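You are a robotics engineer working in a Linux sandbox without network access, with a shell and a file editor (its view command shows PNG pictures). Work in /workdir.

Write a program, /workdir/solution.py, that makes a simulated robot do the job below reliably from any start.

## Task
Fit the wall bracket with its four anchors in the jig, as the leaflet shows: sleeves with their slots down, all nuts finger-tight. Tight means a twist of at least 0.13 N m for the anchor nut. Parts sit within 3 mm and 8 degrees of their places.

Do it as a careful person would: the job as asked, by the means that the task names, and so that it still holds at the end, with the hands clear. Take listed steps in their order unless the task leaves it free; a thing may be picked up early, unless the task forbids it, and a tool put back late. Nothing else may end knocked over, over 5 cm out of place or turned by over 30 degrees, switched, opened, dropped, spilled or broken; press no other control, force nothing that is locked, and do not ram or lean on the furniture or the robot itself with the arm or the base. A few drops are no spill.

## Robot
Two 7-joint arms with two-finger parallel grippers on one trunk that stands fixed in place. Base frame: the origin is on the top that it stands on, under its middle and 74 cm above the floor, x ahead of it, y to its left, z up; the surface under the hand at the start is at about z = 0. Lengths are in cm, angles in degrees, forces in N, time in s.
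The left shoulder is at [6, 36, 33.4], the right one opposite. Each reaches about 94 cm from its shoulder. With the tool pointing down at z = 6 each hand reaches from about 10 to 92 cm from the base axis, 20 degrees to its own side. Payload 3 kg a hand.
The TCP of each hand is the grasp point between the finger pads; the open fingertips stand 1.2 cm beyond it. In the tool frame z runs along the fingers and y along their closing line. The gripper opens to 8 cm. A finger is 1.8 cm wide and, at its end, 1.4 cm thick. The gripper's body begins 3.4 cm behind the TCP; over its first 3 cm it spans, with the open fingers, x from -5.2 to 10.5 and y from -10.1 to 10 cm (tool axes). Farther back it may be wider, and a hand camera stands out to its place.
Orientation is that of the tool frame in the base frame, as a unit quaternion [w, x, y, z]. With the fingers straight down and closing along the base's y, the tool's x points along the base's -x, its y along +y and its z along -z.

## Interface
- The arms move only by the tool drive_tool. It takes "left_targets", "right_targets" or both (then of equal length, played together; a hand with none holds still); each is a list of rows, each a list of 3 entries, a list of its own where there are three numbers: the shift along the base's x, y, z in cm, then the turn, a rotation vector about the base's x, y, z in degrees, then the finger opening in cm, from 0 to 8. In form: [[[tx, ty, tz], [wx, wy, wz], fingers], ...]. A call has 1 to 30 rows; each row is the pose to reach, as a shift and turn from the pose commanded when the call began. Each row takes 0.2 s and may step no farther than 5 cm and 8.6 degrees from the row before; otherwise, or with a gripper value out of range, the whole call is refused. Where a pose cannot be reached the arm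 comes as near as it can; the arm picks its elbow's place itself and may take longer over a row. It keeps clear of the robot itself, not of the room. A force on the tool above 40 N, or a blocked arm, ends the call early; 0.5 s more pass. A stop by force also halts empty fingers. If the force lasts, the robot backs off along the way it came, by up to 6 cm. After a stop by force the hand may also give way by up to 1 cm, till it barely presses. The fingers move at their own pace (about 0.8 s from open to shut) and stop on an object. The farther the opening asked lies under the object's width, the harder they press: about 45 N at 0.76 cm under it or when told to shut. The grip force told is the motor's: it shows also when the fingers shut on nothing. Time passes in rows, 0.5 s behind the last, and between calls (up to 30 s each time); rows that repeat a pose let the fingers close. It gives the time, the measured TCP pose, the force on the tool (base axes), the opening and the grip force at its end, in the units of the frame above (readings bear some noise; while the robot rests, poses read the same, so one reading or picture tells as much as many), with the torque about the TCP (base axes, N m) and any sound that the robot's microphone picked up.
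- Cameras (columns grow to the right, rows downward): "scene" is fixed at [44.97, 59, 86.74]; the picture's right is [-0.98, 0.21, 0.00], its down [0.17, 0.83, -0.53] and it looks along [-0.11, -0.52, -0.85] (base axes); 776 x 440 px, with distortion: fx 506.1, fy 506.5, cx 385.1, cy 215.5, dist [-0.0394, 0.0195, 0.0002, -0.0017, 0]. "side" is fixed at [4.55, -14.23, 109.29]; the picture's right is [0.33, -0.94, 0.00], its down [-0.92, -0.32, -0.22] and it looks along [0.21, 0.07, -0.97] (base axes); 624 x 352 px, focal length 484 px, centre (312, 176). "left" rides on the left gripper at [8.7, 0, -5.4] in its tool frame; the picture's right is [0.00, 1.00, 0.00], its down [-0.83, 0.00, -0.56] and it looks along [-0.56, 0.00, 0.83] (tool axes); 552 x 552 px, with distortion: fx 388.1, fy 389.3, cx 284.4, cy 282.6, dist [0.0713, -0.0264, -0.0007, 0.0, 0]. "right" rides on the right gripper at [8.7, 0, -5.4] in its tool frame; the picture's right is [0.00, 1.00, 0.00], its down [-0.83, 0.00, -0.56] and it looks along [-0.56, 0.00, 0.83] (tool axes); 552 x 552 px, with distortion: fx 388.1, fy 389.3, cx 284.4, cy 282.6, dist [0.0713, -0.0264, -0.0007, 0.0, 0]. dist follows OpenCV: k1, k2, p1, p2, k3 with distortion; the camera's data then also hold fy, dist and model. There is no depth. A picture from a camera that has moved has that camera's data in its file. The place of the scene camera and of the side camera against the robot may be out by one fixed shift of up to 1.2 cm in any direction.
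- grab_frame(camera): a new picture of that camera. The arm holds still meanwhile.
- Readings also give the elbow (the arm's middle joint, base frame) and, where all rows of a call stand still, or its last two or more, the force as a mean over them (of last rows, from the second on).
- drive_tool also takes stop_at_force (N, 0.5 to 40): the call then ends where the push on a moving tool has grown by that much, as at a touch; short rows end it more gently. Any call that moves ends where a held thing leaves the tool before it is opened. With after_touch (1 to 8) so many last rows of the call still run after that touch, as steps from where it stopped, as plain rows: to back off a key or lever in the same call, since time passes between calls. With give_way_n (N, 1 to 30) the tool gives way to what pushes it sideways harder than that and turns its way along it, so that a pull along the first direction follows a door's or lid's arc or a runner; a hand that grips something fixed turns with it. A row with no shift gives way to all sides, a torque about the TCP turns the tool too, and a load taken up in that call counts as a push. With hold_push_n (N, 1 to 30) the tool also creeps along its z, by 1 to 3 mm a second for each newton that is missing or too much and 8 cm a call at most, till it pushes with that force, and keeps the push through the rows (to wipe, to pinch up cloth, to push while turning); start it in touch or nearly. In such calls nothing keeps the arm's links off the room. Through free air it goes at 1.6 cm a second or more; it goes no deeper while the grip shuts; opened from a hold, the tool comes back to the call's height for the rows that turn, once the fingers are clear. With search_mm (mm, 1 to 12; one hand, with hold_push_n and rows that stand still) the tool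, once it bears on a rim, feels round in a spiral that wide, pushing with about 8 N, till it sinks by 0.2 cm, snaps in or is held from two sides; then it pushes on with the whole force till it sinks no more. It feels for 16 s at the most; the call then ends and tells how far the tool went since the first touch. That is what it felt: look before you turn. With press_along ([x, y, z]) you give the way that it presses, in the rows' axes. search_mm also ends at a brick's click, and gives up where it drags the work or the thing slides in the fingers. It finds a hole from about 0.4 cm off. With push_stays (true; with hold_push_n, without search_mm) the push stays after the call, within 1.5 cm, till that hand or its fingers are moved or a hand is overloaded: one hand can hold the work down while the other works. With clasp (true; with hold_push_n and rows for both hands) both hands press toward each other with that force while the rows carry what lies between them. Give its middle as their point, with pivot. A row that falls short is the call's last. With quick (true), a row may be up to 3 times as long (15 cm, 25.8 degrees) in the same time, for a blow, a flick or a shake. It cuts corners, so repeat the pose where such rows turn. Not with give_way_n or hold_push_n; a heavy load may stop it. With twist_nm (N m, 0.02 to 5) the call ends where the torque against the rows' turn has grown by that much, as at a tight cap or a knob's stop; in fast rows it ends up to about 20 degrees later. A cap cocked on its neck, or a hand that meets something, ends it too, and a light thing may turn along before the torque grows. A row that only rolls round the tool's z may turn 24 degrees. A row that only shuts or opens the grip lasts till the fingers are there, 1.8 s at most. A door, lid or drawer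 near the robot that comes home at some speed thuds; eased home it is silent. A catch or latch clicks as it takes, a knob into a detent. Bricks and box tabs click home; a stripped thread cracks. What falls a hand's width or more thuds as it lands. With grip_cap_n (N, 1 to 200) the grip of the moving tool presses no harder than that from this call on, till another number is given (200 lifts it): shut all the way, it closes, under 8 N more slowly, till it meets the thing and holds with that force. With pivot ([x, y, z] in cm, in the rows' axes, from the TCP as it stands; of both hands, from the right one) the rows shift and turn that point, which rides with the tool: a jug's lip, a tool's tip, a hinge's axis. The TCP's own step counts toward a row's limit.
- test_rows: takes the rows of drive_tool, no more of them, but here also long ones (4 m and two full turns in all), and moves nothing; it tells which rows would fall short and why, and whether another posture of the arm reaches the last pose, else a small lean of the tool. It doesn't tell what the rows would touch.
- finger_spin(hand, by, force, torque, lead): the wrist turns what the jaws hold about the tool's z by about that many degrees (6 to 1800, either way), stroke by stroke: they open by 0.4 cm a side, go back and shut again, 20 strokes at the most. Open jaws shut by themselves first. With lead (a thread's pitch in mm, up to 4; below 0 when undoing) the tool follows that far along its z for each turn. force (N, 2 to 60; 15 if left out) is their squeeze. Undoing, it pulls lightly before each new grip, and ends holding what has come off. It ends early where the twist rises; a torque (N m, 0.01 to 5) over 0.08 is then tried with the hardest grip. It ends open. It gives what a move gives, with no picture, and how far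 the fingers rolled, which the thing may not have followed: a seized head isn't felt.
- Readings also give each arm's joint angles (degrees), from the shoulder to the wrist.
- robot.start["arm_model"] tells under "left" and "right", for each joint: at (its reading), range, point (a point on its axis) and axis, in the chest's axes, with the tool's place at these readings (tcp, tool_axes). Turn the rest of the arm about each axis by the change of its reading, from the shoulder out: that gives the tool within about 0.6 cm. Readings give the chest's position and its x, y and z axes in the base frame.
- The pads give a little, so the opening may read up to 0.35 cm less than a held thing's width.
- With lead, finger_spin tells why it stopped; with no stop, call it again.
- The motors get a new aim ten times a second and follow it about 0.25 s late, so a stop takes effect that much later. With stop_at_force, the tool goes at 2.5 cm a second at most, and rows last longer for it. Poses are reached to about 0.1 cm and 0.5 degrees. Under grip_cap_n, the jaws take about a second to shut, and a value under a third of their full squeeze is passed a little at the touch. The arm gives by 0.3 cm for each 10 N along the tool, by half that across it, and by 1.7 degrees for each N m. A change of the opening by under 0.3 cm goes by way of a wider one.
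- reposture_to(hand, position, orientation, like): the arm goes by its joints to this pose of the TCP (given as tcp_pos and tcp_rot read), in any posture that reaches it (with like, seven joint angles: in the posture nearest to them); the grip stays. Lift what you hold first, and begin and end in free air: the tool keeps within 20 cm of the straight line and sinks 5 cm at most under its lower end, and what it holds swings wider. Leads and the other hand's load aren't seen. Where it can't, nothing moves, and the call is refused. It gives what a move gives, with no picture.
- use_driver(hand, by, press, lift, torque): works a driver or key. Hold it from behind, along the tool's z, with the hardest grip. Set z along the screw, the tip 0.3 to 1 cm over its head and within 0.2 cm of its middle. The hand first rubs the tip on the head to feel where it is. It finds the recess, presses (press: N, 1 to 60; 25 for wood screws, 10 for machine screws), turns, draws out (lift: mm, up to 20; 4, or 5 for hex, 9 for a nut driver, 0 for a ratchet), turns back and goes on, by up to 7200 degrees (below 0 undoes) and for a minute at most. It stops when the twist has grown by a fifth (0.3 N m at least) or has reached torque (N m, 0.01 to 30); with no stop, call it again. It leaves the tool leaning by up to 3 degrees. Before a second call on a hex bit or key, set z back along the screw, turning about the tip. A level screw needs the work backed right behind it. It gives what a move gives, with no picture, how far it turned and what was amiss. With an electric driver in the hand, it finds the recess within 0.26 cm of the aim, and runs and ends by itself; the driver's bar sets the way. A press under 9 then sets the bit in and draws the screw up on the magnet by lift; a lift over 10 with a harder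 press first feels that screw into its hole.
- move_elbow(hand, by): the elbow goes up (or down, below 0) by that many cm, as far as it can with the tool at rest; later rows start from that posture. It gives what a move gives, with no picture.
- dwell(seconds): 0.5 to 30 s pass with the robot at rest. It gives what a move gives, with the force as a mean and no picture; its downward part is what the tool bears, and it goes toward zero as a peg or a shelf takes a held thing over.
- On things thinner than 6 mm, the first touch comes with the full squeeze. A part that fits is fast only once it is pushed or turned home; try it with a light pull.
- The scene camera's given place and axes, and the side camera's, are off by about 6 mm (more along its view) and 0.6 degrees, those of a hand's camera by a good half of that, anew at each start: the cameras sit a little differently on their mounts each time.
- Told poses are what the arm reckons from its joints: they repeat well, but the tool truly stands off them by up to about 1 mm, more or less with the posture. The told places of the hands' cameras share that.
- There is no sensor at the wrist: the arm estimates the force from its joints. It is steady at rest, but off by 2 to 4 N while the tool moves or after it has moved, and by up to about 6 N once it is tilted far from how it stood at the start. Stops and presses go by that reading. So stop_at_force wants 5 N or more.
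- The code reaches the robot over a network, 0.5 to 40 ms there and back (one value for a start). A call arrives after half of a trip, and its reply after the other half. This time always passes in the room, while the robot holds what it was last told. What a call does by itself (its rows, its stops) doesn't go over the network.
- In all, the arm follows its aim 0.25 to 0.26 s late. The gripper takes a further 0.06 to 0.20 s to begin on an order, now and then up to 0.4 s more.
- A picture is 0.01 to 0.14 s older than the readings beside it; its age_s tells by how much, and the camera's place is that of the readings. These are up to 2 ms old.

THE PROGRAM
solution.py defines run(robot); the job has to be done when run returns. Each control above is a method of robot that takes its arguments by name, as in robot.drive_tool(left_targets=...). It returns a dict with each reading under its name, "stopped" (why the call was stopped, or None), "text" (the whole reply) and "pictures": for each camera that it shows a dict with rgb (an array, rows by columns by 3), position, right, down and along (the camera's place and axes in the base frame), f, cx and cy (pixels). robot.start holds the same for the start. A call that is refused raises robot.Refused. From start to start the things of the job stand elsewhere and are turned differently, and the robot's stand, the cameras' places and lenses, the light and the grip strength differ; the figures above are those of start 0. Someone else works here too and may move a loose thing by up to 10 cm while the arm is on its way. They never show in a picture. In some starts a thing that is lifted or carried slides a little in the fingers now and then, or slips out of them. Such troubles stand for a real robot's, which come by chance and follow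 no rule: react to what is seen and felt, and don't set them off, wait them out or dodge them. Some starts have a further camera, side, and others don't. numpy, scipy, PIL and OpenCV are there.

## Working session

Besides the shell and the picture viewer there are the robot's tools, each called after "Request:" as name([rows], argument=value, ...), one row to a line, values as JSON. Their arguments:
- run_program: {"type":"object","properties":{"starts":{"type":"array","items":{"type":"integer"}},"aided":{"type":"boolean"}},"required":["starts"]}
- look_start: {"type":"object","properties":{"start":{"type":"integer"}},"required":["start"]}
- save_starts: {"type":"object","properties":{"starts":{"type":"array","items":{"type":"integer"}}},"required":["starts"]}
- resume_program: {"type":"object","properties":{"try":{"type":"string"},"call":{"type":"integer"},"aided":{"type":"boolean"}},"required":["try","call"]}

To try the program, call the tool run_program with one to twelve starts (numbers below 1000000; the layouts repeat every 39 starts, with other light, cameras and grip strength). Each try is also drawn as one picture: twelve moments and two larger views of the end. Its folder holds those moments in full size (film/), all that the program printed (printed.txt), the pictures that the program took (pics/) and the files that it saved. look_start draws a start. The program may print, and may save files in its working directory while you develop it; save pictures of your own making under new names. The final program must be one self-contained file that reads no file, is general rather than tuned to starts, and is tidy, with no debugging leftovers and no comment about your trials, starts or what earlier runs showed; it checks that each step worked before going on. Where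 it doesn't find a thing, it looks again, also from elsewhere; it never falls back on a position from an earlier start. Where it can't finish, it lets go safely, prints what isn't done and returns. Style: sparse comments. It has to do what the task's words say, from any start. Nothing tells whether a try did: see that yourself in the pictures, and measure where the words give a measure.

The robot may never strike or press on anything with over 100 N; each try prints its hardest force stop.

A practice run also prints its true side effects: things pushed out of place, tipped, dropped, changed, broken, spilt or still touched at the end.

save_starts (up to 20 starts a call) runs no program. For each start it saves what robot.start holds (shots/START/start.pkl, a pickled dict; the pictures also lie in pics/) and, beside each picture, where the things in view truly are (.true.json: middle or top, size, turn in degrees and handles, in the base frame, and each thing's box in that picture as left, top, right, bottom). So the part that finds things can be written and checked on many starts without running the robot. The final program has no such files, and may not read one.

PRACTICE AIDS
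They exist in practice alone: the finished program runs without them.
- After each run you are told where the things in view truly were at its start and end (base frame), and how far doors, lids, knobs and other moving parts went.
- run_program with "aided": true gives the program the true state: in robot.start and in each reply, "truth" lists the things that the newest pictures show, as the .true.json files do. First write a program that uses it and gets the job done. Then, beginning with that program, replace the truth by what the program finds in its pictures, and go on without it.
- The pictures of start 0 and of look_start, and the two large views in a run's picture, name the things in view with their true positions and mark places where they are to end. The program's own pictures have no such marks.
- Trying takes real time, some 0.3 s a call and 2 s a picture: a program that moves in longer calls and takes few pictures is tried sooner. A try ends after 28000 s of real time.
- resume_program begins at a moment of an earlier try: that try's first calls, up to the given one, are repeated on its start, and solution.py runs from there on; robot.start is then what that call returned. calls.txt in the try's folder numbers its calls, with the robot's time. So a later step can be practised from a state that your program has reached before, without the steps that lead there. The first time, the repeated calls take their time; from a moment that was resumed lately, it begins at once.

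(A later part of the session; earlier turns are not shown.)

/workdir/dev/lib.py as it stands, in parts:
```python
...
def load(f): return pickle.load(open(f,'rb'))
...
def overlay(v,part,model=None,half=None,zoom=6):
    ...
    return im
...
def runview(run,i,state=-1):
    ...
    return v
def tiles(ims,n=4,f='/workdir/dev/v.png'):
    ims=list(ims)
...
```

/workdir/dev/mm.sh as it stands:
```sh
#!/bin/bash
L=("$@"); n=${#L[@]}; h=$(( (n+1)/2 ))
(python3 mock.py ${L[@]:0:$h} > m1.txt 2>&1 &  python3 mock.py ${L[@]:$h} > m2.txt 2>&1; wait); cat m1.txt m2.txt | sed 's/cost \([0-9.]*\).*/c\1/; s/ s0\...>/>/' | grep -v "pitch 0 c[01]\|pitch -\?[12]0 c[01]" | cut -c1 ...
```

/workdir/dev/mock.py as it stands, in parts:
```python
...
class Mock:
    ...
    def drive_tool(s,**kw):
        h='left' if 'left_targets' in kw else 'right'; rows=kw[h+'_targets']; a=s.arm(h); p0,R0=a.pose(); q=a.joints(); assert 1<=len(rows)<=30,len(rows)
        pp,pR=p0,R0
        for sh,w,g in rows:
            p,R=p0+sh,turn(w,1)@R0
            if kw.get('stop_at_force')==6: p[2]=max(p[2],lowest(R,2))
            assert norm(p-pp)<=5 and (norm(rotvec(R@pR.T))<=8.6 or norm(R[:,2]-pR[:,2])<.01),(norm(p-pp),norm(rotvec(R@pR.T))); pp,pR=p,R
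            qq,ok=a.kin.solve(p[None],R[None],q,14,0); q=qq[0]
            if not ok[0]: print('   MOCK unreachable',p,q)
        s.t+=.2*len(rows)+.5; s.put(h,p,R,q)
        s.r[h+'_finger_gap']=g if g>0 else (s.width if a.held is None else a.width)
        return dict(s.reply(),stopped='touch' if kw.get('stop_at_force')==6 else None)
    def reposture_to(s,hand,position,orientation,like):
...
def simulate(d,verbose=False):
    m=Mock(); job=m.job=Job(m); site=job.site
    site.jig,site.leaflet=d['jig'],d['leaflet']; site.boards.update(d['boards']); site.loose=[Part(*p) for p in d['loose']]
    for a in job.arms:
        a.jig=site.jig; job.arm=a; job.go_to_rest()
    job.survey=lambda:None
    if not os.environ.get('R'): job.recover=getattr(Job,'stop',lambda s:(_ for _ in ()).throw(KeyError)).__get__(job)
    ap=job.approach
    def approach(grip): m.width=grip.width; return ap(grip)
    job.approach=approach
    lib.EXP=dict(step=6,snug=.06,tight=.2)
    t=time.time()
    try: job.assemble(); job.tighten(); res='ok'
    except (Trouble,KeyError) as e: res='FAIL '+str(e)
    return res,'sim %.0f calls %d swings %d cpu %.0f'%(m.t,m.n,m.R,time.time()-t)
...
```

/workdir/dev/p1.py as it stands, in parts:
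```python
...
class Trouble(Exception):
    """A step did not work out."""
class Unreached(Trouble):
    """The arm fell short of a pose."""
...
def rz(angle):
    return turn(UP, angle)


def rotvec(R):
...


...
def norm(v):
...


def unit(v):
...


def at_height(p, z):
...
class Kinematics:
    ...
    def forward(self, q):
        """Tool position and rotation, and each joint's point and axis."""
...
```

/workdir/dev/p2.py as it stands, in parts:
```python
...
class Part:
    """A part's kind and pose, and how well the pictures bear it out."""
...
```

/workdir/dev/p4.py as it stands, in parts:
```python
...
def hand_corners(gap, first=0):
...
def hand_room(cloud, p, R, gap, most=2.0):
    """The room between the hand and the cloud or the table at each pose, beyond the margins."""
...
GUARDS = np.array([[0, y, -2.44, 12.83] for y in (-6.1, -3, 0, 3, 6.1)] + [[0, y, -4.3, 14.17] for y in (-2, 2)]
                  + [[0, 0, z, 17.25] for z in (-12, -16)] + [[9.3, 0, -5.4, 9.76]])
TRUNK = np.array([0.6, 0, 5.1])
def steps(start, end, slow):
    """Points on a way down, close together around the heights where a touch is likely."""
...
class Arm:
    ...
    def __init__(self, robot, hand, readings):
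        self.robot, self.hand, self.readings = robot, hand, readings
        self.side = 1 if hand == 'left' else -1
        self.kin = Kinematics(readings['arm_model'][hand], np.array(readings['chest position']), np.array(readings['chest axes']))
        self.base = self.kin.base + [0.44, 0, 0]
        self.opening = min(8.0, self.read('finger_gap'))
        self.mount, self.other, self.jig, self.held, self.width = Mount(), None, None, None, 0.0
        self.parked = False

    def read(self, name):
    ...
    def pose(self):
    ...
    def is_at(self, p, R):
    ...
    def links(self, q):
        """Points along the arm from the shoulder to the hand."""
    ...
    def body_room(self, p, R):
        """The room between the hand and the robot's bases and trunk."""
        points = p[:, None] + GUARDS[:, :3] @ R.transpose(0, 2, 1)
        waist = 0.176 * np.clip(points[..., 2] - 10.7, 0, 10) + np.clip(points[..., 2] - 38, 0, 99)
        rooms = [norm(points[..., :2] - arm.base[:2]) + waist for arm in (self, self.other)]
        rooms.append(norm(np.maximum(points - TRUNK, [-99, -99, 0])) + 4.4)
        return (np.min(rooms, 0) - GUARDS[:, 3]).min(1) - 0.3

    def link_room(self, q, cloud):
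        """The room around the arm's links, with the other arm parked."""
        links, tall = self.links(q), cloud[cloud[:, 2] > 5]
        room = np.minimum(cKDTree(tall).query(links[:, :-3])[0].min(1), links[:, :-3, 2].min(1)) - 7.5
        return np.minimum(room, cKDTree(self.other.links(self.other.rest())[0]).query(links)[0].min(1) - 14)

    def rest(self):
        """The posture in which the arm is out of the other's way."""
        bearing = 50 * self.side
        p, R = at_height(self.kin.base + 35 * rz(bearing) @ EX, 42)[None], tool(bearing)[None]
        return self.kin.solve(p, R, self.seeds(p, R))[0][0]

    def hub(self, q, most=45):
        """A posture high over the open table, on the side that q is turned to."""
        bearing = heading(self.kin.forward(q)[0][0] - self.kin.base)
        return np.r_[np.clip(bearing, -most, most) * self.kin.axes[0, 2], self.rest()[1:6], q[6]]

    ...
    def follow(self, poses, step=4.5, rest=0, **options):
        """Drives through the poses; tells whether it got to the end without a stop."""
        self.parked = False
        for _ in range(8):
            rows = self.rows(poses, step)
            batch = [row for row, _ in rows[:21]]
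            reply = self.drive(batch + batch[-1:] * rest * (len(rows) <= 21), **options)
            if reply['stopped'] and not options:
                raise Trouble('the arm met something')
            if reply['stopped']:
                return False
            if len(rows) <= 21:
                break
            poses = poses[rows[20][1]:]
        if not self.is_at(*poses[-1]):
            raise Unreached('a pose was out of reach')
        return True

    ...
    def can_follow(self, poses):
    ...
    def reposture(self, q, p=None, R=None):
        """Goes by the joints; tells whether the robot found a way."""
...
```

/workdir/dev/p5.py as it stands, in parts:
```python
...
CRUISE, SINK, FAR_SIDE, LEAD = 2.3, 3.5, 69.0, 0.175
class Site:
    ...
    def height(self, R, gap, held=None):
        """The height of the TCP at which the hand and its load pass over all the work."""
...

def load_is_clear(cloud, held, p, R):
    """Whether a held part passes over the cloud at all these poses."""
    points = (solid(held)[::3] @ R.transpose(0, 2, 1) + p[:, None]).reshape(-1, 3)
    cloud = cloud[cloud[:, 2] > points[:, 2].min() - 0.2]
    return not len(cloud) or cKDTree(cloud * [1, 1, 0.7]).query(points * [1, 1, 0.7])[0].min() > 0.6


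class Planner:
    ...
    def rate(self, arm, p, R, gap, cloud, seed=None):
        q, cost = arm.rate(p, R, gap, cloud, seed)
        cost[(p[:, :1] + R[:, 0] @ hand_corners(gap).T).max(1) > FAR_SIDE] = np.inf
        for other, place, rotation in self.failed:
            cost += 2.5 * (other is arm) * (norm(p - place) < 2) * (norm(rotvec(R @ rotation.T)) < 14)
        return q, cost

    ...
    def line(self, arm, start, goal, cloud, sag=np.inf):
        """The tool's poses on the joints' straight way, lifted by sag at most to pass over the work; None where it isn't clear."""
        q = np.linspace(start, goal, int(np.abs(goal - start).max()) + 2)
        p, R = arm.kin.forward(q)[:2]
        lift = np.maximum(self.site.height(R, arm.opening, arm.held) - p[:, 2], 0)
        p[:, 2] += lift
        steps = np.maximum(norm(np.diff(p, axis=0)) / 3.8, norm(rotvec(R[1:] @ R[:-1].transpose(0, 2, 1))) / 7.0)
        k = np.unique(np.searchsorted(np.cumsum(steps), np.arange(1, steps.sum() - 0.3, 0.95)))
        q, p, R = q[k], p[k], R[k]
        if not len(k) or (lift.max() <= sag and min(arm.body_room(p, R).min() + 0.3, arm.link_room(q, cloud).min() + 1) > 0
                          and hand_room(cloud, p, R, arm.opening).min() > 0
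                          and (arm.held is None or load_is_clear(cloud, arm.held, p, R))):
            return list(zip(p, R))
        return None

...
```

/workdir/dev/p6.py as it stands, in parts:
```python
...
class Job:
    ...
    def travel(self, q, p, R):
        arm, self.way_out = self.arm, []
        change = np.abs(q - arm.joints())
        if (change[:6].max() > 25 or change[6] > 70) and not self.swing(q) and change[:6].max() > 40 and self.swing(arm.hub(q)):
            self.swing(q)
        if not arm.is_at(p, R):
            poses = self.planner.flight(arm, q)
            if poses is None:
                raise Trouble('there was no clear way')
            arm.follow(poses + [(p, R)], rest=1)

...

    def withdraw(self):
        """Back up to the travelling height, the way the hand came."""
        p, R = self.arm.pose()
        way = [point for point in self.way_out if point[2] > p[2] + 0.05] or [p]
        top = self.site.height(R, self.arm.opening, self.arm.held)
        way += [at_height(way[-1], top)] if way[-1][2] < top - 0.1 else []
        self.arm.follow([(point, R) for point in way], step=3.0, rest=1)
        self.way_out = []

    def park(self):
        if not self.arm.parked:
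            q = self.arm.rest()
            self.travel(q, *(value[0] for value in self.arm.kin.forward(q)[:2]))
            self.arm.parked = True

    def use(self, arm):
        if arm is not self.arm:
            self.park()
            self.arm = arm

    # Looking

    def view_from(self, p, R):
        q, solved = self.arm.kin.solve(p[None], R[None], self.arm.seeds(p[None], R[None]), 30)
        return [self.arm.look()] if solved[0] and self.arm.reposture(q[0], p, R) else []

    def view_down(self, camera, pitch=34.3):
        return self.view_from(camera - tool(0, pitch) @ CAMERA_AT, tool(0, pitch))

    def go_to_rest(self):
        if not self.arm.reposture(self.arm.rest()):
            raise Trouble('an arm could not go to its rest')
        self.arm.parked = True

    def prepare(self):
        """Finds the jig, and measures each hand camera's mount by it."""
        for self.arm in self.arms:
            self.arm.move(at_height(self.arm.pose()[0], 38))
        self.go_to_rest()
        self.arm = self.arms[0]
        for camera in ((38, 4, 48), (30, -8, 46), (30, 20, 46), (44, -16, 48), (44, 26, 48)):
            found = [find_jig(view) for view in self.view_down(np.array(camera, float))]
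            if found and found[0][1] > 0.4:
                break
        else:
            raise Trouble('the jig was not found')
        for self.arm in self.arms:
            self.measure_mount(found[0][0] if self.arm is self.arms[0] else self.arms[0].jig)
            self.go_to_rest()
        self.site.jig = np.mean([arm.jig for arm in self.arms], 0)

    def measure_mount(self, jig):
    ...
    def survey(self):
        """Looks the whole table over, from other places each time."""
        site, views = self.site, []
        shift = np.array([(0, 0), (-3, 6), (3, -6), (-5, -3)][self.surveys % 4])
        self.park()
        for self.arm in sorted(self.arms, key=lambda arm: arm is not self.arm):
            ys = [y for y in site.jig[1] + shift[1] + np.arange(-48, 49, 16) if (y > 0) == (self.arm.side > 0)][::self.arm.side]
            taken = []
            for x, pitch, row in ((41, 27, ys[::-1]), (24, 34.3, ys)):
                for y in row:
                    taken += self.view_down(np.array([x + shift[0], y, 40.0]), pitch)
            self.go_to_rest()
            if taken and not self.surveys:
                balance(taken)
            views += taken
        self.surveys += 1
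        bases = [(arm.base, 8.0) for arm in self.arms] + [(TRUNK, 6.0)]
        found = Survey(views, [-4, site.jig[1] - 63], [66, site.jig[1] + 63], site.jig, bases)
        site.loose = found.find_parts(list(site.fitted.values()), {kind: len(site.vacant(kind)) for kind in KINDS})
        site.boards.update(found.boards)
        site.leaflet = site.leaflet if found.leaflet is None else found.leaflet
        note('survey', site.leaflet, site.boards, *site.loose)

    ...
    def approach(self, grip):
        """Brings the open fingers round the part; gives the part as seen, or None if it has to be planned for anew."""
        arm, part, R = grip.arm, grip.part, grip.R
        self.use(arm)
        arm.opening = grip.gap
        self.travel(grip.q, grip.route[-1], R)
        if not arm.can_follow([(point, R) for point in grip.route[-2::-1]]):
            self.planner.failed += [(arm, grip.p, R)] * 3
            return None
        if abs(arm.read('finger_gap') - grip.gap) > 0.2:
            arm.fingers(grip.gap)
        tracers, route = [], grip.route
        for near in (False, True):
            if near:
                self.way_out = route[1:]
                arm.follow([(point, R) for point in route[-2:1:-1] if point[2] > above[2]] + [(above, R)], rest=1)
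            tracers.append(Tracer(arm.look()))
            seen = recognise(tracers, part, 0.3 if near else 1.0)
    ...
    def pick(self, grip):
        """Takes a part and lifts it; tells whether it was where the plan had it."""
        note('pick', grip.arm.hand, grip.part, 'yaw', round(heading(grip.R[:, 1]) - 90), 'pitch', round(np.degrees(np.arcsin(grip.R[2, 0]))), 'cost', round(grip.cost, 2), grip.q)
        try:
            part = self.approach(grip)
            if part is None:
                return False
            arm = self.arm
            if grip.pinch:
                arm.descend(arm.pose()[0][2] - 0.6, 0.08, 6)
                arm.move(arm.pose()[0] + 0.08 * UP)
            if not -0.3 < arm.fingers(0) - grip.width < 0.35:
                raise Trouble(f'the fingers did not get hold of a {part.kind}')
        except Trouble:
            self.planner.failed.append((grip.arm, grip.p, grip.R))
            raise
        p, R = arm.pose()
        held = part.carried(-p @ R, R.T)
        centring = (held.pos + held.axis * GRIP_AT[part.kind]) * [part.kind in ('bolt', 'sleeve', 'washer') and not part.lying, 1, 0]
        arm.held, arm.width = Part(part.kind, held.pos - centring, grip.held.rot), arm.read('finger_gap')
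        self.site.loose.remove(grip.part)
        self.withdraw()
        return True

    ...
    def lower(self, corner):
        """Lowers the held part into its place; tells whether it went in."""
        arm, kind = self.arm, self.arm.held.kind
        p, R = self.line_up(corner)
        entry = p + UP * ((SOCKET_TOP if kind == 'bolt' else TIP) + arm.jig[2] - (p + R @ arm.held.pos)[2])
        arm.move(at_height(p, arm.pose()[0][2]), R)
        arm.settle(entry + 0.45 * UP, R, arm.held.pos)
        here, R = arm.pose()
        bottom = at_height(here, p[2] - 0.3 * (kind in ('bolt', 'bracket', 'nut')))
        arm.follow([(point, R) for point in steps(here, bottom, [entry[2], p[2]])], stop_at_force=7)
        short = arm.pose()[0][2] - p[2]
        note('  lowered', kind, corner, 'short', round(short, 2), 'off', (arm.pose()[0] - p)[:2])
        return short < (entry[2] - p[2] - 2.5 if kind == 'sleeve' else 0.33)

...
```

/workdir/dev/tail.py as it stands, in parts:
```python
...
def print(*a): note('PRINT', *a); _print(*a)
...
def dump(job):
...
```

View /workdir/dev/v.png

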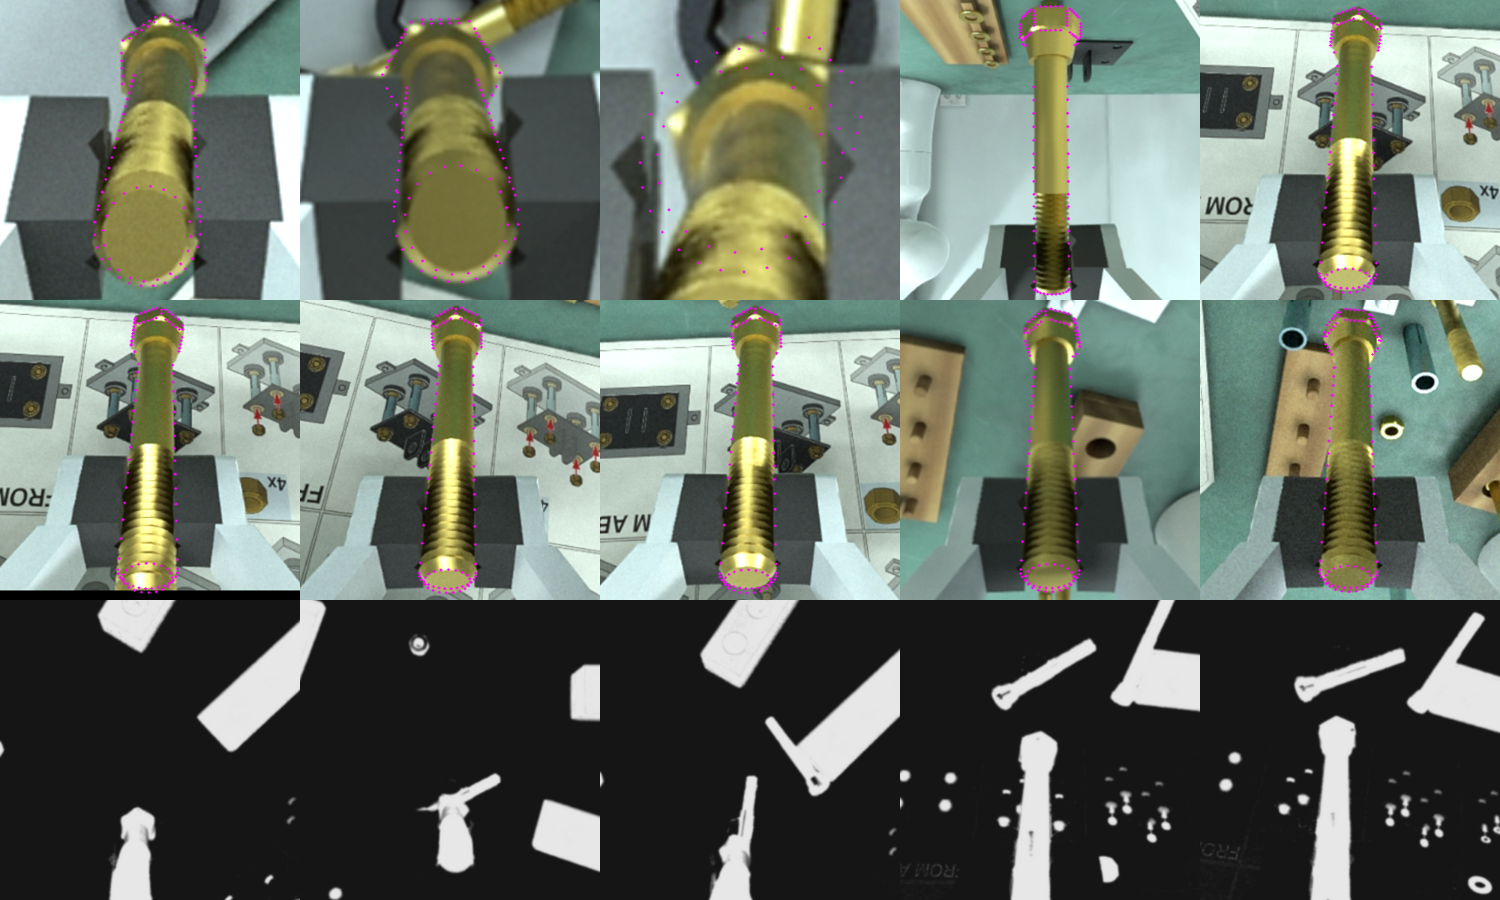

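```bash
cd /workdir/dev; ls ../shots | tr '\n' ' '; python3 - <<'E'
import json,glob,pickle,numpy as np
np.set_printoptions(precision=2,suppress=True)
T=[]
for f in glob.glob('/workdir/shots/*/pics/*.true.json'):
    s=int(f.split('/')[3])
    if s%39!=3: continue
    d=json.load(open(f)); d=d if isinstance(d,list) else d.get('things',d)
    for t in d:
        if not any(t['name']==o['name'] and t['centre']==o['centre'] for o in T): T.append(t)
for t in T: print({k:v for k,v in t.items() if k!='box'})
d=pickle.load(open('sites.pkl','rb'))[3]; print(d['jig'],d['leaflet'],d['boards'])
E
grep -ah "lowered" ../runs/01[2-4]*/log.txt | awk '{print $2,$5}' | tr '\n' ';'
```

```text
0 1 10 11 12 13 14 15 16 17 18 19 2 20 21 22 23 24 25 26 27 28 29 3 30 31 32 33 34 35 36 37 38 39 4 5 6 7 8 9 {'name': 'wall bracket', 'centre': [42.6, -8.4, 2.3], 'size': [14.0, 9.6, 4.6], 'yaw': -77.0, 'tilt': 0, 'foot_top_z': [0.0, 4.6]}
{'name': 'anchor bolt', 'centre': [20.0, 49.1, 5.9], 'size': [1.9, 2.2, 9.4], 'yaw': -78.0, 'tilt': 0, 'foot_top_z': [1.2, 10.6]}
{'name': 'slotted sleeve', 'centre': [47.7, 26.3, 3.0], 'size': [1.6, 1.6, 6.0], 'yaw': 11.0, 'tilt': 0, 'foot_top_z': [0.0, 6.0]}
{'name': 'anchor washer', 'centre': [15.7, 7.6, 2.1], 'size': [2.6, 2.6, 0.2], 'yaw': -86.0, 'tilt': 0, 'foot_top_z': [2.0, 2.3]}
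{'name': 'anchor bolt', 'centre': [20.7, 44.1, 5.9], 'size': [1.9, 2.2, 9.4], 'yaw': -61.0, 'tilt': 0, 'foot_top_z': [1.2, 10.6]}
{'name': 'slotted sleeve', 'centre': [18.0, 24.9, 3.0], 'size': [1.6, 1.6, 6.0], 'yaw': -108.0, 'tilt': 0, 'foot_top_z': [0.0, 6.0]}
{'name': 'anchor washer', 'centre': [16.1, 2.6, 2.1], 'size': [2.6, 2.6, 0.2], 'yaw': -86.0, 'tilt': 0, 'foot_top_z': [2.0, 2.3]}
{'name': 'anchor bolt', 'centre': [21.4, 39.2, 5.9], 'size': [1.9, 2.2, 9.4], 'yaw': -94.0, 'tilt': 0, 'foot_top_z': [1.2, 10.6]}
{'name': 'slotted sleeve', 'centre': [35.0, 48.9, 3.0], 'size': [1.6, 1.6, 6.0], 'yaw': -57.0, 'tilt': 0, 'foot_top_z': [0.0, 6.0]}
{'name': 'anchor washer', 'centre': [16.5, -2.4, 2.1], 'size': [2.6, 2.6, 0.2], 'yaw': -86.0, 'tilt': 0, 'foot_top_z': [2.0, 2.3]}
{'name': 'anchor bolt', 'centre': [22.1, 34.2, 5.9], 'size': [1.9, 2.2, 9.4], 'yaw': -49.0, 'tilt': 0, 'foot_top_z': [1.2, 10.6]}
{'name': 'slotted sleeve', 'centre': [47.6, 13.2, 3.0], 'size': [1.6, 1.6, 6.0], 'yaw': 118.0, 'tilt': 0, 'foot_top_z': [0.0, 6.0]}
{'name': 'anchor washer', 'centre': [16.9, -7.4, 2.1], 'size': [2.6, 2.6, 0.2], 'yaw': -86.0, 'tilt': 0, 'foot_top_z': [2.0, 2.3]}
{'name': 'anchor nut', 'centre': [30.9, 6.3, 0.8], 'size': [1.9, 2.2, 1.0], 'yaw': 165.0, 'tilt': 18, 'foot_top_z': [0.0, 1.7]}
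{'name': 'anchor nut', 'centre': [23.4, -20.2, 0.5], 'size': [1.9, 2.2, 1.0], 'yaw': -166.0, 'tilt': 0, 'foot_top_z': [0.0, 1.0]}
{'name': 'anchor nut', 'centre': [22.4, 8.7, 0.5], 'size': [1.9, 2.2, 1.0], 'yaw': -77.0, 'tilt': 0, 'foot_top_z': [0.0, 1.0]}
[32.03 18.01  0.06  0.03] [61.5  23.34  0.    0.  ] {'washers': array([13.74, -0.13, -0.11,  4.63]), 'pegs': array([39.21, 47.54, -0.19, 20.91]), 'rack': array([21.06, 41.67, -0.12,  8.27])}
bolt -0.08;bolt -0.07;bolt -0.13;bolt 0.04;sleeve 6.53;sleeve 0.06;sleeve 0.01;sleeve -0.07;sleeve 0.0;bracket -0.09;washer -0.0;washer 0.02;washer 0.06;washer 0.02;bolt -0.11;bolt 0.68;bolt -0.12;bolt -0.34;bolt -0.29;bolt 1.48;bolt 1.22;bolt 1.18;bolt 1.53;bolt 1.46;bolt -0.03;bolt -0.26;bolt -0.06;bolt -0.01;bolt -0.16;bolt -0.05;
```

```bash
cd /workdir/dev; cat > addsites.py <<'E'
from lib import *
D=load('sites.pkl')
for f in sorted(glob.glob('../runs/*/record.pkl')):
    r=load(f); k=int(f.split('start')[1].split('/')[0])%39
    S=[d for tag,d in r.get('states',[]) if tag[0]=='advance']
    if S and not S[0]['fitted'] and k not in D and len(S[0]['loose'])==17: D[k]={n:S[0][n] for n in ('jig','leaflet','boards','loose')}
    elif S and not S[0]['fitted'] and len(S[0]['loose'])!=17: print(f,len(S[0]['loose']))
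pickle.dump(D,open('sites.pkl','wb')); print(sorted(D))
E
python3 addsites.py
python3 - <<'E'
s=open('p4.py').read()
s=s.replace('''        waist = 0.176 * np.clip(points[..., 2] - 10.7, 0, 10) + np.clip(points[..., 2] - 38, 0, 99)
        rooms = [norm(points[..., :2] - arm.base[:2]) + waist for arm in (self, self.other)]
''','''        waist, above = 0.176 * np.clip(points[..., 2] - 10.7, 0, 10), np.clip(points[..., 2] - 42, 0, 99)
        rooms = [norm(points[..., :2] - arm.base[:2]) + above + waist * ((arm is self) | (GUARDS[:, 2] < -10)) for arm in (self, self.other)]
''')
s=s.replace("self.other.links(self.other.rest())[0]","self.other.links(self.other.tucked())[0]")
s=s.replace('''        """The posture in which the arm is out of the other's way."""
''','''        """A folded posture over the arm's own end of the table."""
''')
s=s.replace('''    def hub(self, q, most=45):''','''    def tucked(self):
        """The posture in which the arm is turned to the back, out of the other's way."""
        return np.array([150 * self.side * self.kin.axes[0, 2], -12, 0, 128, 0, 64, 0])

    def hub(self, q, most=45):''')
s=s.replace('''        self.parked = False
        for _ in range(8):''','''        for _ in range(8):''').replace('''        self.parked = False
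        try:''','''        try:''')
open('p4.py','w').write(s)

s=open('p5.py').read()
s=s.replace('''        cost[(p[:, :1] + R[:, 0] @ hand_corners(gap).T).max(1) > FAR_SIDE] = np.inf
        for other, place, rotation in self.failed:
            cost += 2.5 * (other is arm) * (norm(p - place) < 2) * (norm(rotvec(R @ rotation.T)) < 14)
''','''        cost[foremost(p, R, gap) > FAR_SIDE] = np.inf
        for other, place, rotation in self.failed:
            cost += (other is arm) * (norm(p - place) < 2) * (0.4 + 2.1 * (norm(rotvec(R @ rotation.T)) < 14))
''')
s=s.replace('''def load_is_clear(''','''def foremost(p, R, gap):
    return (p[:, :1] + R[:, 0] @ hand_corners(gap).T).max(1)


def load_is_clear(''')
s=s.replace("and hand_room(cloud, p, R, arm.opening).min() > 0\n","and hand_room(cloud, p, R, arm.opening).min() > 0 and foremost(p, R, arm.opening).max() < FAR_SIDE + 1\n")
open('p5.py','w').write(s)

s=open('p6.py').read()
a=s.index('    def withdraw(self):'); b=s.index('    # Looking')
s=s[:a]+'''    def withdraw(self):
        """Back up to the travelling height, the way the hand came, or else edging away from the robot."""
        arm = self.arm
        p, R = arm.pose()
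        way = [point for point in self.way_out if point[2] > p[2] + 0.05] or [p]
        top = self.site.height(R, arm.opening, arm.held)
        way += [at_height(way[-1], top)] if way[-1][2] < top - 0.1 else []
        for _ in range(4):
            try:
                arm.follow([(point, R) for point in way], step=3.0, rest=1)
                break
            except Unreached:
                p = arm.pose()[0]
                nearest = min((arm.base, arm.other.base, TRUNK), key=lambda base: norm((p - base)[:2]))
                away = unit(at_height(p - nearest if norm((p - arm.base)[:2]) < 70 else p - nearest + 3 * (arm.base - p), 0))
                way = [at_height(p + 3 * away, top)]
        self.way_out = []

    def go_to_rest(self):
        arm, q = self.arm, self.arm.rest()
        if arm.pose()[0][2] < 27 or not arm.reposture(q):
            self.travel(q, *(value[0] for value in arm.kin.forward(q)[:2]))

    def park(self):
        if not self.arm.parked:
            self.go_to_rest()
            if not self.arm.reposture(self.arm.tucked()):
                raise Trouble('an arm could not be turned out of the way')
            self.arm.parked = True

    def use(self, arm):
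        """Brings this arm out, and the other one out of its way."""
        if arm is not self.arm:
            self.park()
            self.arm = arm
        if arm.parked and not arm.reposture(arm.rest()):
            raise Trouble('an arm could not be brought back')
        arm.parked = False

'''+s[b:]
a=s.index("    def go_to_rest(self):\n        if not self.arm.reposture(self.arm.rest())"); b=s.index('    def prepare')
s=s[:a]+s[b:]
s=s.replace('''        self.go_to_rest()
        self.arm = self.arms[0]
''','''        self.use(self.arms[0])
''')
s=s.replace('''        for self.arm in self.arms:
            self.measure_mount(found[0][0] if self.arm is self.arms[0] else self.arms[0].jig)
            self.go_to_rest()
''','''        for arm in self.arms:
            self.use(arm)
            self.measure_mount(found[0][0] if arm is self.arms[0] else self.arms[0].jig)
''')
s=s.replace('''        self.park()
        for self.arm in sorted(self.arms, key=lambda arm: arm is not self.arm):
            ys = [y for y in site.jig[1] + shift[1] + np.arange(-48, 49, 16) if (y > 0) == (self.arm.side > 0)][::self.arm.side]
''','''        for arm in (self.arm, self.arm.other):
            self.use(arm)
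            self.go_to_rest()
            ys = [y for y in site.jig[1] + shift[1] + np.arange(-48, 49, 16) if (y > 0) == (arm.side > 0)][::arm.side]
''')
s=s.replace('''            self.go_to_rest()
            if taken and not self.surveys:''','''            if taken and not self.surveys:''')
s=s.replace('''        arm, q = self.arm, self.arm.rest()
        if arm.pose()[0][2] < 27 or not arm.reposture(q):
            self.travel(q, *(value[0] for value in arm.kin.forward(q)[:2]))
''','''        arm, q = self.arm, self.arm.rest()
        p, R = (value[0] for value in arm.kin.forward(q)[:2])
        if self.surveys:
            self.travel(q, p, R)
        elif not arm.is_at(p, R) and not arm.reposture(q):
            raise Trouble('an arm could not go to its rest')
''')
s=s.replace('''        except Trouble:
            self.planner.failed.append((grip.arm, grip.p, grip.R))
            raise
''','''        except Unreached:
            self.planner.failed += [(grip.arm, grip.p, grip.R)] * 3
            self.withdraw()
            return False
        except Trouble:
            self.planner.failed.append((grip.arm, grip.p, grip.R))
            raise
''')
s=s.replace('''        self.travel(grip.q, grip.route[-1], R)
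        if not arm.can_follow([(point, R) for point in grip.route[-2::-1]]):
            self.planner.failed += [(arm, grip.p, R)] * 3
            return None
''','''        self.travel(grip.q, grip.route[-1], R)
        if not arm.can_follow([(point, R) for point in grip.route[-2::-1]]):
            raise Unreached(f'a {part.kind} is out of reach')
''')
s=s.replace("raise Trouble('there was no clear way')","raise Unreached('there was no clear way')")
s=s.replace('''        bottom = at_height(here, p[2] - 0.3 * (kind in ('bolt', 'bracket', 'nut')))
        arm.follow([(point, R) for point in steps(here, bottom, [entry[2], p[2]])], stop_at_force=7)
        short = arm.pose()[0][2] - p[2]
''','''        beyond = {'bolt': 0.7, 'bracket': 0.5, 'nut': 0.3}.get(kind, 0.0)
        free = arm.follow([(point, R) for point in steps(here, at_height(here, p[2] - beyond), [entry[2], p[2], p[2] - beyond])], stop_at_force=7)
        short = arm.pose()[0][2] - p[2]
''')
s=s.replace('''        return short < (entry[2] - p[2] - 2.5 if kind == 'sleeve' else 0.33)''','''        if free and beyond > 0.4 and short < 0.15 - beyond:
            return False
        return short < (entry[2] - p[2] - 2.5 if kind == 'sleeve' else 0.33)''')
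open('p6.py','w').write(s)
s=open('mock.py').read()
s=s.replace("a.jig=site.jig; job.arm=a; job.go_to_rest()","a.jig=site.jig; job.arm=a; job.park()")
s=s.replace("    job.survey=lambda:None","    job.survey=lambda:None; job.surveys=1")
open('mock.py','w').write(s)
E
grep -n "checkpoint" lib.py mock.py; echo "def checkpoint(*a): pass" >> lib.py; time G="ok\|FAIL\|Error\|MOCK" ./mm.sh 0 1 2 5 6 7 8 9 11 12 13 15 16
```

```text
../runs/014_start207/record.pkl 16
[0, 1, 2, 3, 4, 5, 6, 7, 8, 9, 10, 11, 13, 14, 15, 16, 19, 20, 32, 33, 36, 37]
lib.py:41:def checkpoint(*a): pass
lib.py:43:_src=open('/workdir/dev/tail.py').read(); exec(_src[_src.index('def restore'):_src.index('def checkpoint')])
0 FAIL  sim 94 calls 49 swings 10 cpu 4
1 FAIL  sim 86 calls 49 swings 9 cpu 1
2 FAIL  sim 125 calls 77 swings 12 cpu 2
5 FAIL  sim 96 calls 52 swings 12 cpu 3
6 FAIL  sim 93 calls 49 swings 10 cpu 2
7 FAIL  sim 95 calls 51 swings 11 cpu 4
8 FAIL  sim 84 calls 47 swings 8 cpu 3
9 FAIL  sim 85 calls 49 swings 9 cpu 2
11 FAIL  sim 100 calls 58 swings 8 cpu 2
KeyError: 12
real	0m19.402s
user	0m23.766s
sys	0m0.103s
```

```bash
cd /workdir/dev; sed -i "s/stopped='touch' if kw.get('stop_at_force')==6 else None/stopped='touch' if kw.get('stop_at_force') in (6,7) else None/" mock.py; sed -i '$d' lib.py; time G="ok\|FAIL\|Error\|MOCK" ./mm.sh 0 1 2 5 6 7 8 9 11 13 15 16 3 4 10 14 19 20 32 33 36 37; grep -a "^survey\|no longer" -B1 ../runs/014_start207/log.txt | head -5 | sed 's/> </>\n</g' | cut -c1-200 | head -40; grep -a "truly" ../runs/014_start207/*.txt | head -2 | cut -c1-100; ls ../runs/014_start207
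```

```text
   MOCK unreachable [28.73  3.21 12.68] [  65.15   -0.69   -9.76  156.62   -2.38   24.01 -209.  ]
0 ok sim 923 calls 511 swings 41 cpu 11
1 ok sim 916 calls 517 swings 46 cpu 11
2 ok sim 982 calls 561 swings 52 cpu 14
5 ok sim 1010 calls 568 swings 67 cpu 23
6 ok sim 917 calls 513 swings 44 cpu 17
   MOCK unreachable [30.13  8.22 10.47] [  71.3    -0.47  -22.4   162.05   -2.26   18.34 -209.  ]
7 ok sim 960 calls 545 swings 50 cpu 32
8 FAIL  sim 196 calls 126 swings 23 cpu 5
   MOCK unreachable [28.8   2.8  12.64] [ -23.65    1.71   78.37  155.63   -4.47   24.12 -209.  ]
9 ok sim 952 calls 541 swings 44 cpu 33
11 ok sim 931 calls 534 swings 41 cpu 11
13 ok sim 902 calls 499 swings 43 cpu 10
15 ok sim 964 calls 554 swings 55 cpu 28
16 ok sim 959 calls 540 swings 54 cpu 18
3 ok sim 995 calls 559 swings 61 cpu 20
4 ok sim 1014 calls 572 swings 60 cpu 20
10 ok sim 979 calls 551 swings 44 cpu 23
14 ok sim 1046 calls 595 swings 67 cpu 34
19 ok sim 1003 calls 581 swings 57 cpu 22
20 ok sim 965 calls 540 swings 53 cpu 16
   MOCK unreachable [28.83  2.8  12.63] [ -14.11    1.41   69.02  155.54   -4.05   24.05 -209.  ]
32 ok sim 946 calls 533 swings 49 cpu 16
33 ok sim 971 calls 542 swings 56 cpu 11
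36 ok sim 1074 calls 618 swings 66 cpu 17
37 ok sim 949 calls 528 swings 53 cpu 11
  call left reposture_to 93.3 [28.58 62.83 42.04] 8.0 [1.1, 0.5, -0.1] [-48.6 -38.1  -1.  141.2  -0.6  76.9   0.7] #65 151s 
survey [55.83 -7.37  0.   -2.  ] {'washers': array([ 23.74, -37.65,  -0.11,   2.02]), 'pegs': array([36.49, 13.31, -0.24, 20.91]), 'rack': array([13.04, 13.71, -0.03,  8.04])} <bolt [14.08  6.29  5.84
<bolt [11.99 21.14  5.74] y0 t0 s0.73>
<bolt [12.72 16.18  5.83] y0 t0 s0.73>
<bolt [13.39 11.25  5.84] y0 t0 s0.72>
<bracket [ 36.12 -34.95   2.22] y176 t0 s0.46>
<sleeve [15.77 -0.24  3.  ] y-0 t0 s0.70>
<sleeve [33.18 30.8   2.88] y-0 t0 s0.68>
<sleeve [34.26  8.32  2.94] y-0 t0 s0.66>
<sleeve [39.52 -9.07  2.96] y-0 t0 s0.56>
<nut [ 24.29 -17.56   0.41] y6 t0 s0.77>
<nut [ 33.15 -17.64   0.43] y43 t0 s0.75>
<washer [ 26.65 -45.06   2.08] y0 t0 s0.73>
<washer [ 26.09 -30.07   2.06] y0 t0 s0.73>
<washer [ 26.27 -35.07   2.06] y0 t0 s0.69>
<washer [ 26.46 -40.08   2.07] y0 t0 s0.69>
<nut [ 27.9  -10.53   1.64] y-4 t0 s0.67>
--
  seen <nut [ 33.27 -17.69   0.42] y42 t0 s0.35> [ 0.12 -0.05 -0.  ]
PRINT Trying again: a nut is no longer where it was
calls.txt
film
film.png
log.txt
pics
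printed.txt
record.pkl
solution.py
real	3m26.945s
user	6m14.021s
sys	0m0.172s
```

```bash
cd /workdir/dev; grep -A14 "== 8" m1.txt m2.txt | cut -c1-170; python3 - <<'E'
from lib import *
T=[]
for f in glob.glob('/workdir/shots/12/pics/*.true.json'):
    for t in json.load(open(f)):
        if 'nut' in t['name'] and t['centre'] not in T: T.append(t['centre']); print(t['centre'],t['tilt'])
r=load('../runs/014_start207/record.pkl')
L=open('../runs/014_start207/log.txt').read().split('\n'); i=[k for k,l in enumerate(L) if 'no longer' in l][0]; print('\n'.join(l[:170] for l in L[i-9:i+1]))
ims=[]
for i,p in enumerate(r['pics']):
    if 'approach' in p['by'] and len(ims)<2:
        v=runview('014_start207',i); ims.append(overlay(v,Part('nut',[33.27,-17.69,-.08],rz(42)),half=60))
tiles(ims,2)
E
```

```text
m1.txt:===== 8
m1.txt-pick right <nut [19.37 24.41  0.41] y44 t0 s0.73> yaw -226 pitch -10 cost 1.65 [ 72.05  24.42   4.44 116.36  11.72  34.46 -67.04]
m1.txt-set aside nut [30.01 -4.03  1.58] pitch -10
m1.txt-pick right <bolt [26.9  34.38  5.81] y0 t0 s0.56> yaw 72 pitch 0 cost 0.2 [73.45 40.03  0.   76.94  0.   63.02  1.45]
m1.txt-pick right <bolt [25.95 39.27  5.85] y0 t0 s0.50> yaw 72 pitch 0 cost 0.42 [75.15 52.02 -0.   56.07  0.   71.91  3.15]
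m1.txt-pick right <bolt [25.   44.19  5.89] y-0 t0 s0.44> yaw 84 pitch -20 cost 1.51 [75.61 48.3   1.01 68.93  2.82 42.98 -9.57]
m1.txt-pick right <bolt [24.09 49.07  5.83] y0 t0 s0.55> yaw 72 pitch -20 cost 2.23 [78.57 66.44 -0.5  36.35 -2.07 57.34  7.26]
m1.txt-pick right <sleeve [39.71 34.64  2.96] y-0 t0 s0.61> yaw 84 pitch 0 cost 0.6 [ 64.49  55.02  -0.    55.73   0.    69.24 -19.51]
m1.txt-pick left <sleeve [43.03 51.19  2.97] y0 t0 s0.55> yaw 36 pitch 0 cost 0.72 [-22.29  -9.74  -0.   155.48  -0.    34.25  13.71]
m1.txt-pick left <sleeve [45.32 38.45  2.96] y-0 t0 s0.56> yaw -24 pitch 20 cost 1.1 [ -3.17  -1.97   2.78 143.29  -9.55  57.37 -17.93]
m1.txt-Trying again: no hand can get at a sleeve
m1.txt-8 FAIL  sim 196 calls 126 swings 23 cpu 5
m1.txt-===== 9
m1.txt-pick right <sleeve [29.86  7.75  4.12] y0 t0 s0.61> yaw -204 pitch 0 cost 0.93 [ 61.39   5.07  -0.   137.21   0.    37.71 -94.61]
m1.txt-set aside sleeve [ 36.01 -16.     5.2 ] pitch 0Traceback (most recent call last):
  File "<stdin>", line 5, in <module>
TypeError: string indices must be integers, not 'str'
```

View /workdir/dev/v.png

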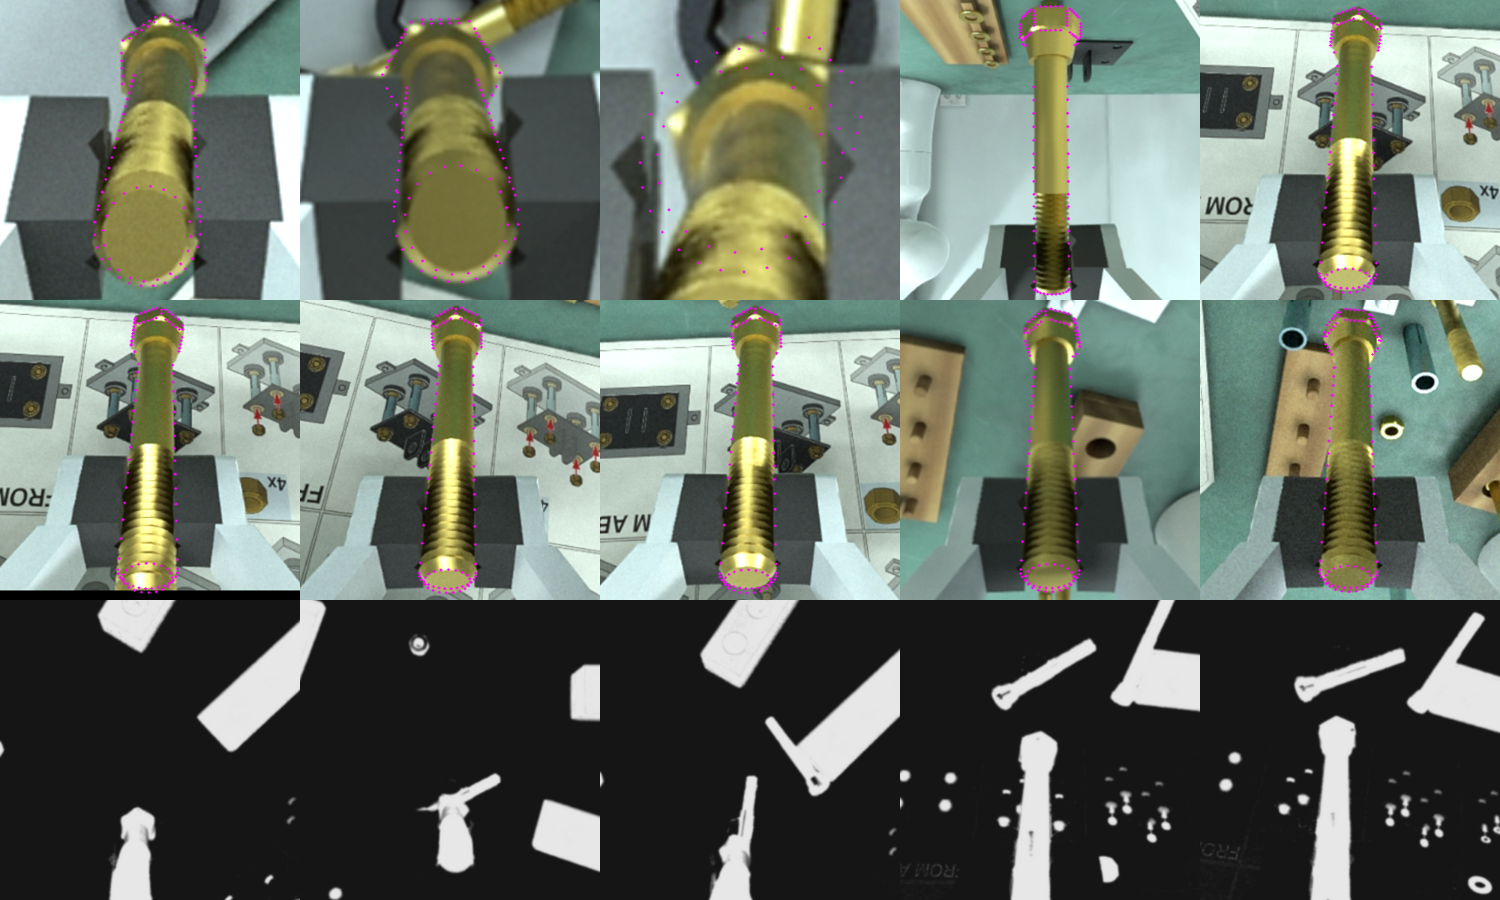

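```bash
cd /workdir/dev; cat why.py; python3 - <<'E'
from lib import *
T=[]
for f in glob.glob('/workdir/shots/12/pics/*.true.json'):
    d=json.load(open(f)); d=d if isinstance(d,list) else d.get('things',d)
    for t in d:
        if 'nut' in t['name'] and t['centre'] not in T: T.append(t['centre']); print(t['centre'],t['tilt'])
r=load('../runs/014_start207/record.pkl')
L=open('../runs/014_start207/log.txt').read().split('\n'); i=[k for k,l in enumerate(L) if 'no longer' in l][0]; print('\n'.join(l[:170] for l in L[i-9:i+1]))
ims=[]
for i,p in enumerate(r['pics']):
    if 'approach' in p['by'] and len(ims)<2:
        v=runview('014_start207',i); ims.append(overlay(v,Part('nut',[33.27,-17.69,-.08],rz(42)),half=60))
tiles(ims,2)
E
```

```text
from mock import *
def draw(site,marks=(),sc=7):
    im=np.full((72*sc,130*sc,3),255,np.uint8); c=site.cloud(); c=c[np.argsort(c[:,2])]
    P=lambda p:(int((site.jig[1]+65-p[1])*sc),int((68-p[0])*sc))
    col=cv2.applyColorMap(u8(c[:,2]/14*255)[:,None],cv2.COLORMAP_JET)[:,0]
    for p,k in zip(c,col): cv2.circle(im,P(p),1,tuple(map(int,k[::-1])),-1)
    for b in ((6.44,36),(6.44,-36)): cv2.circle(im,P(b),8*sc,(0,0,0),1)
    for m in marks: cv2.circle(im,P(m),2*sc,(255,0,255),1)
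    return im
def why(job,part,corner=None,scenery=None):
    pl=job.planner; cloud=job.site.cloud(part,scenery); print('WHY',part); fl=job.site.floor(part)
    for style in grip_styles(part,fl):
        start=part.yaw if part.lying or part.kind in ('bracket','nut') else 0
        R=np.array([tool(start+y,style.pitch) for y,_ in style.yaws]); p=np.array([grip_point(part,r,style,fl) for r in R])
        room=np.minimum(hand_room(cloud,p,R,style.width+style.slack),hand_room(cloud,p,R,style.width)); line='  %s best room %.2f (%d ok)'%(tuple(style._replace(yaws=style.yaws[0][0])),room.max(),(room>0).sum())
        if room.max()<0: continue
        for arm in job.arms:
            body=arm.body_room(p,R); q,ok=arm.kin.solve(p,R,arm.seeds(p,R),24); lr=arm.link_room(q,cloud); m=room>0
            G=[g for g in pl.grips(part,cloud,style) if g.arm is arm]; W=[g for g in G if pl.way_up(g,cloud)]
            I=[g for g in W if corner is not None and pl.insertion(arm,g.held,corner,part)]; D=[g for g in W[:2] if pl.deposit(arm,g.held,g.p,part)]
            line+=' | %s body %d ik %d link %d rate %d way %d ins %d dep %d'%(arm.hand[0],(m&(body>0)).sum(),(m&(body>0)&ok).sum(),(m&(body>0)&ok&(lr>0)).sum(),len(G),len(W),len(I),len(D))
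        print(line)
if __name__=='__main__':
    D=load('sites.pkl'); ims=[]; lib.note=lambda *a:None
    rec=Job.recover
    for k in map(int,sys.argv[1:]):
        def stop(job):
            kind=[k for k in KINDS if job.site.vacant(k)][0]; P=[p for p in job.site.loose if p.kind==kind]
            for p in P: why(job,p,job.site.vacant(kind)[0])
            ims.append(draw(job.site,[p.middle for p in P])); raise KeyError
        Job.stop=stop; print('=====',k)
        try: simulate(D[k])
        except KeyError: pass
    sheet(ims,'/tmp/w.png',2,1.0,sys.argv[1:])
[24.3, -17.6, 0.5] 0
[33.1, -17.7, 0.5] 0
[27.9, -10.6, 1.7] 0
  call left reposture_to 106.8 [ 33.18 -17.75  17.59] 8.0 [1.2, 1.1, 0.8] [ 60.1  20.4   3.2 115.6  -1.8  43.9 -13.4] #66 173s 
  call left drive_tool 107.8 [ 33.18 -17.52  14.3 ] 3.21 [0.1, 0.4, 0.8] [ 59.8  23.7   3.3 116.1  -1.8  40.6 -13. ] #67 175s 
  test every row is in reach
    TRUTH nut [33.1, -17.7, 0.5] y-79 t0
  call left grab_frame None [ 33.18 -17.52  14.3 ] 3.21 [0.1, 0.4, 0.8] [ 59.8  23.7   3.3 116.1  -1.8  40.6 -13. ] #69 176s 
  seen <nut [ 33.27 -17.69   0.43] y42 t0 s0.70> [ 0.13 -0.05 -0.  ]
  call left drive_tool 109.4 [ 33.2  -17.71   4.57] 3.21 [0.8, 0.4, 1.0] [ 61.5  35.4   1.6 114.6  -1.9  29.8 -13.2] #70 178s 
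  call left grab_frame None [ 33.2  -17.71   4.57] 3.21 [0.8, 0.4, 1.0] [ 61.5  35.4   1.6 114.6  -1.9  29.8 -13.2] #71 180s 
  seen <nut [ 33.27 -17.69   0.42] y42 t0 s0.35> [ 0.12 -0.05 -0.  ]
PRINT Trying again: a nut is no longer where it was
```

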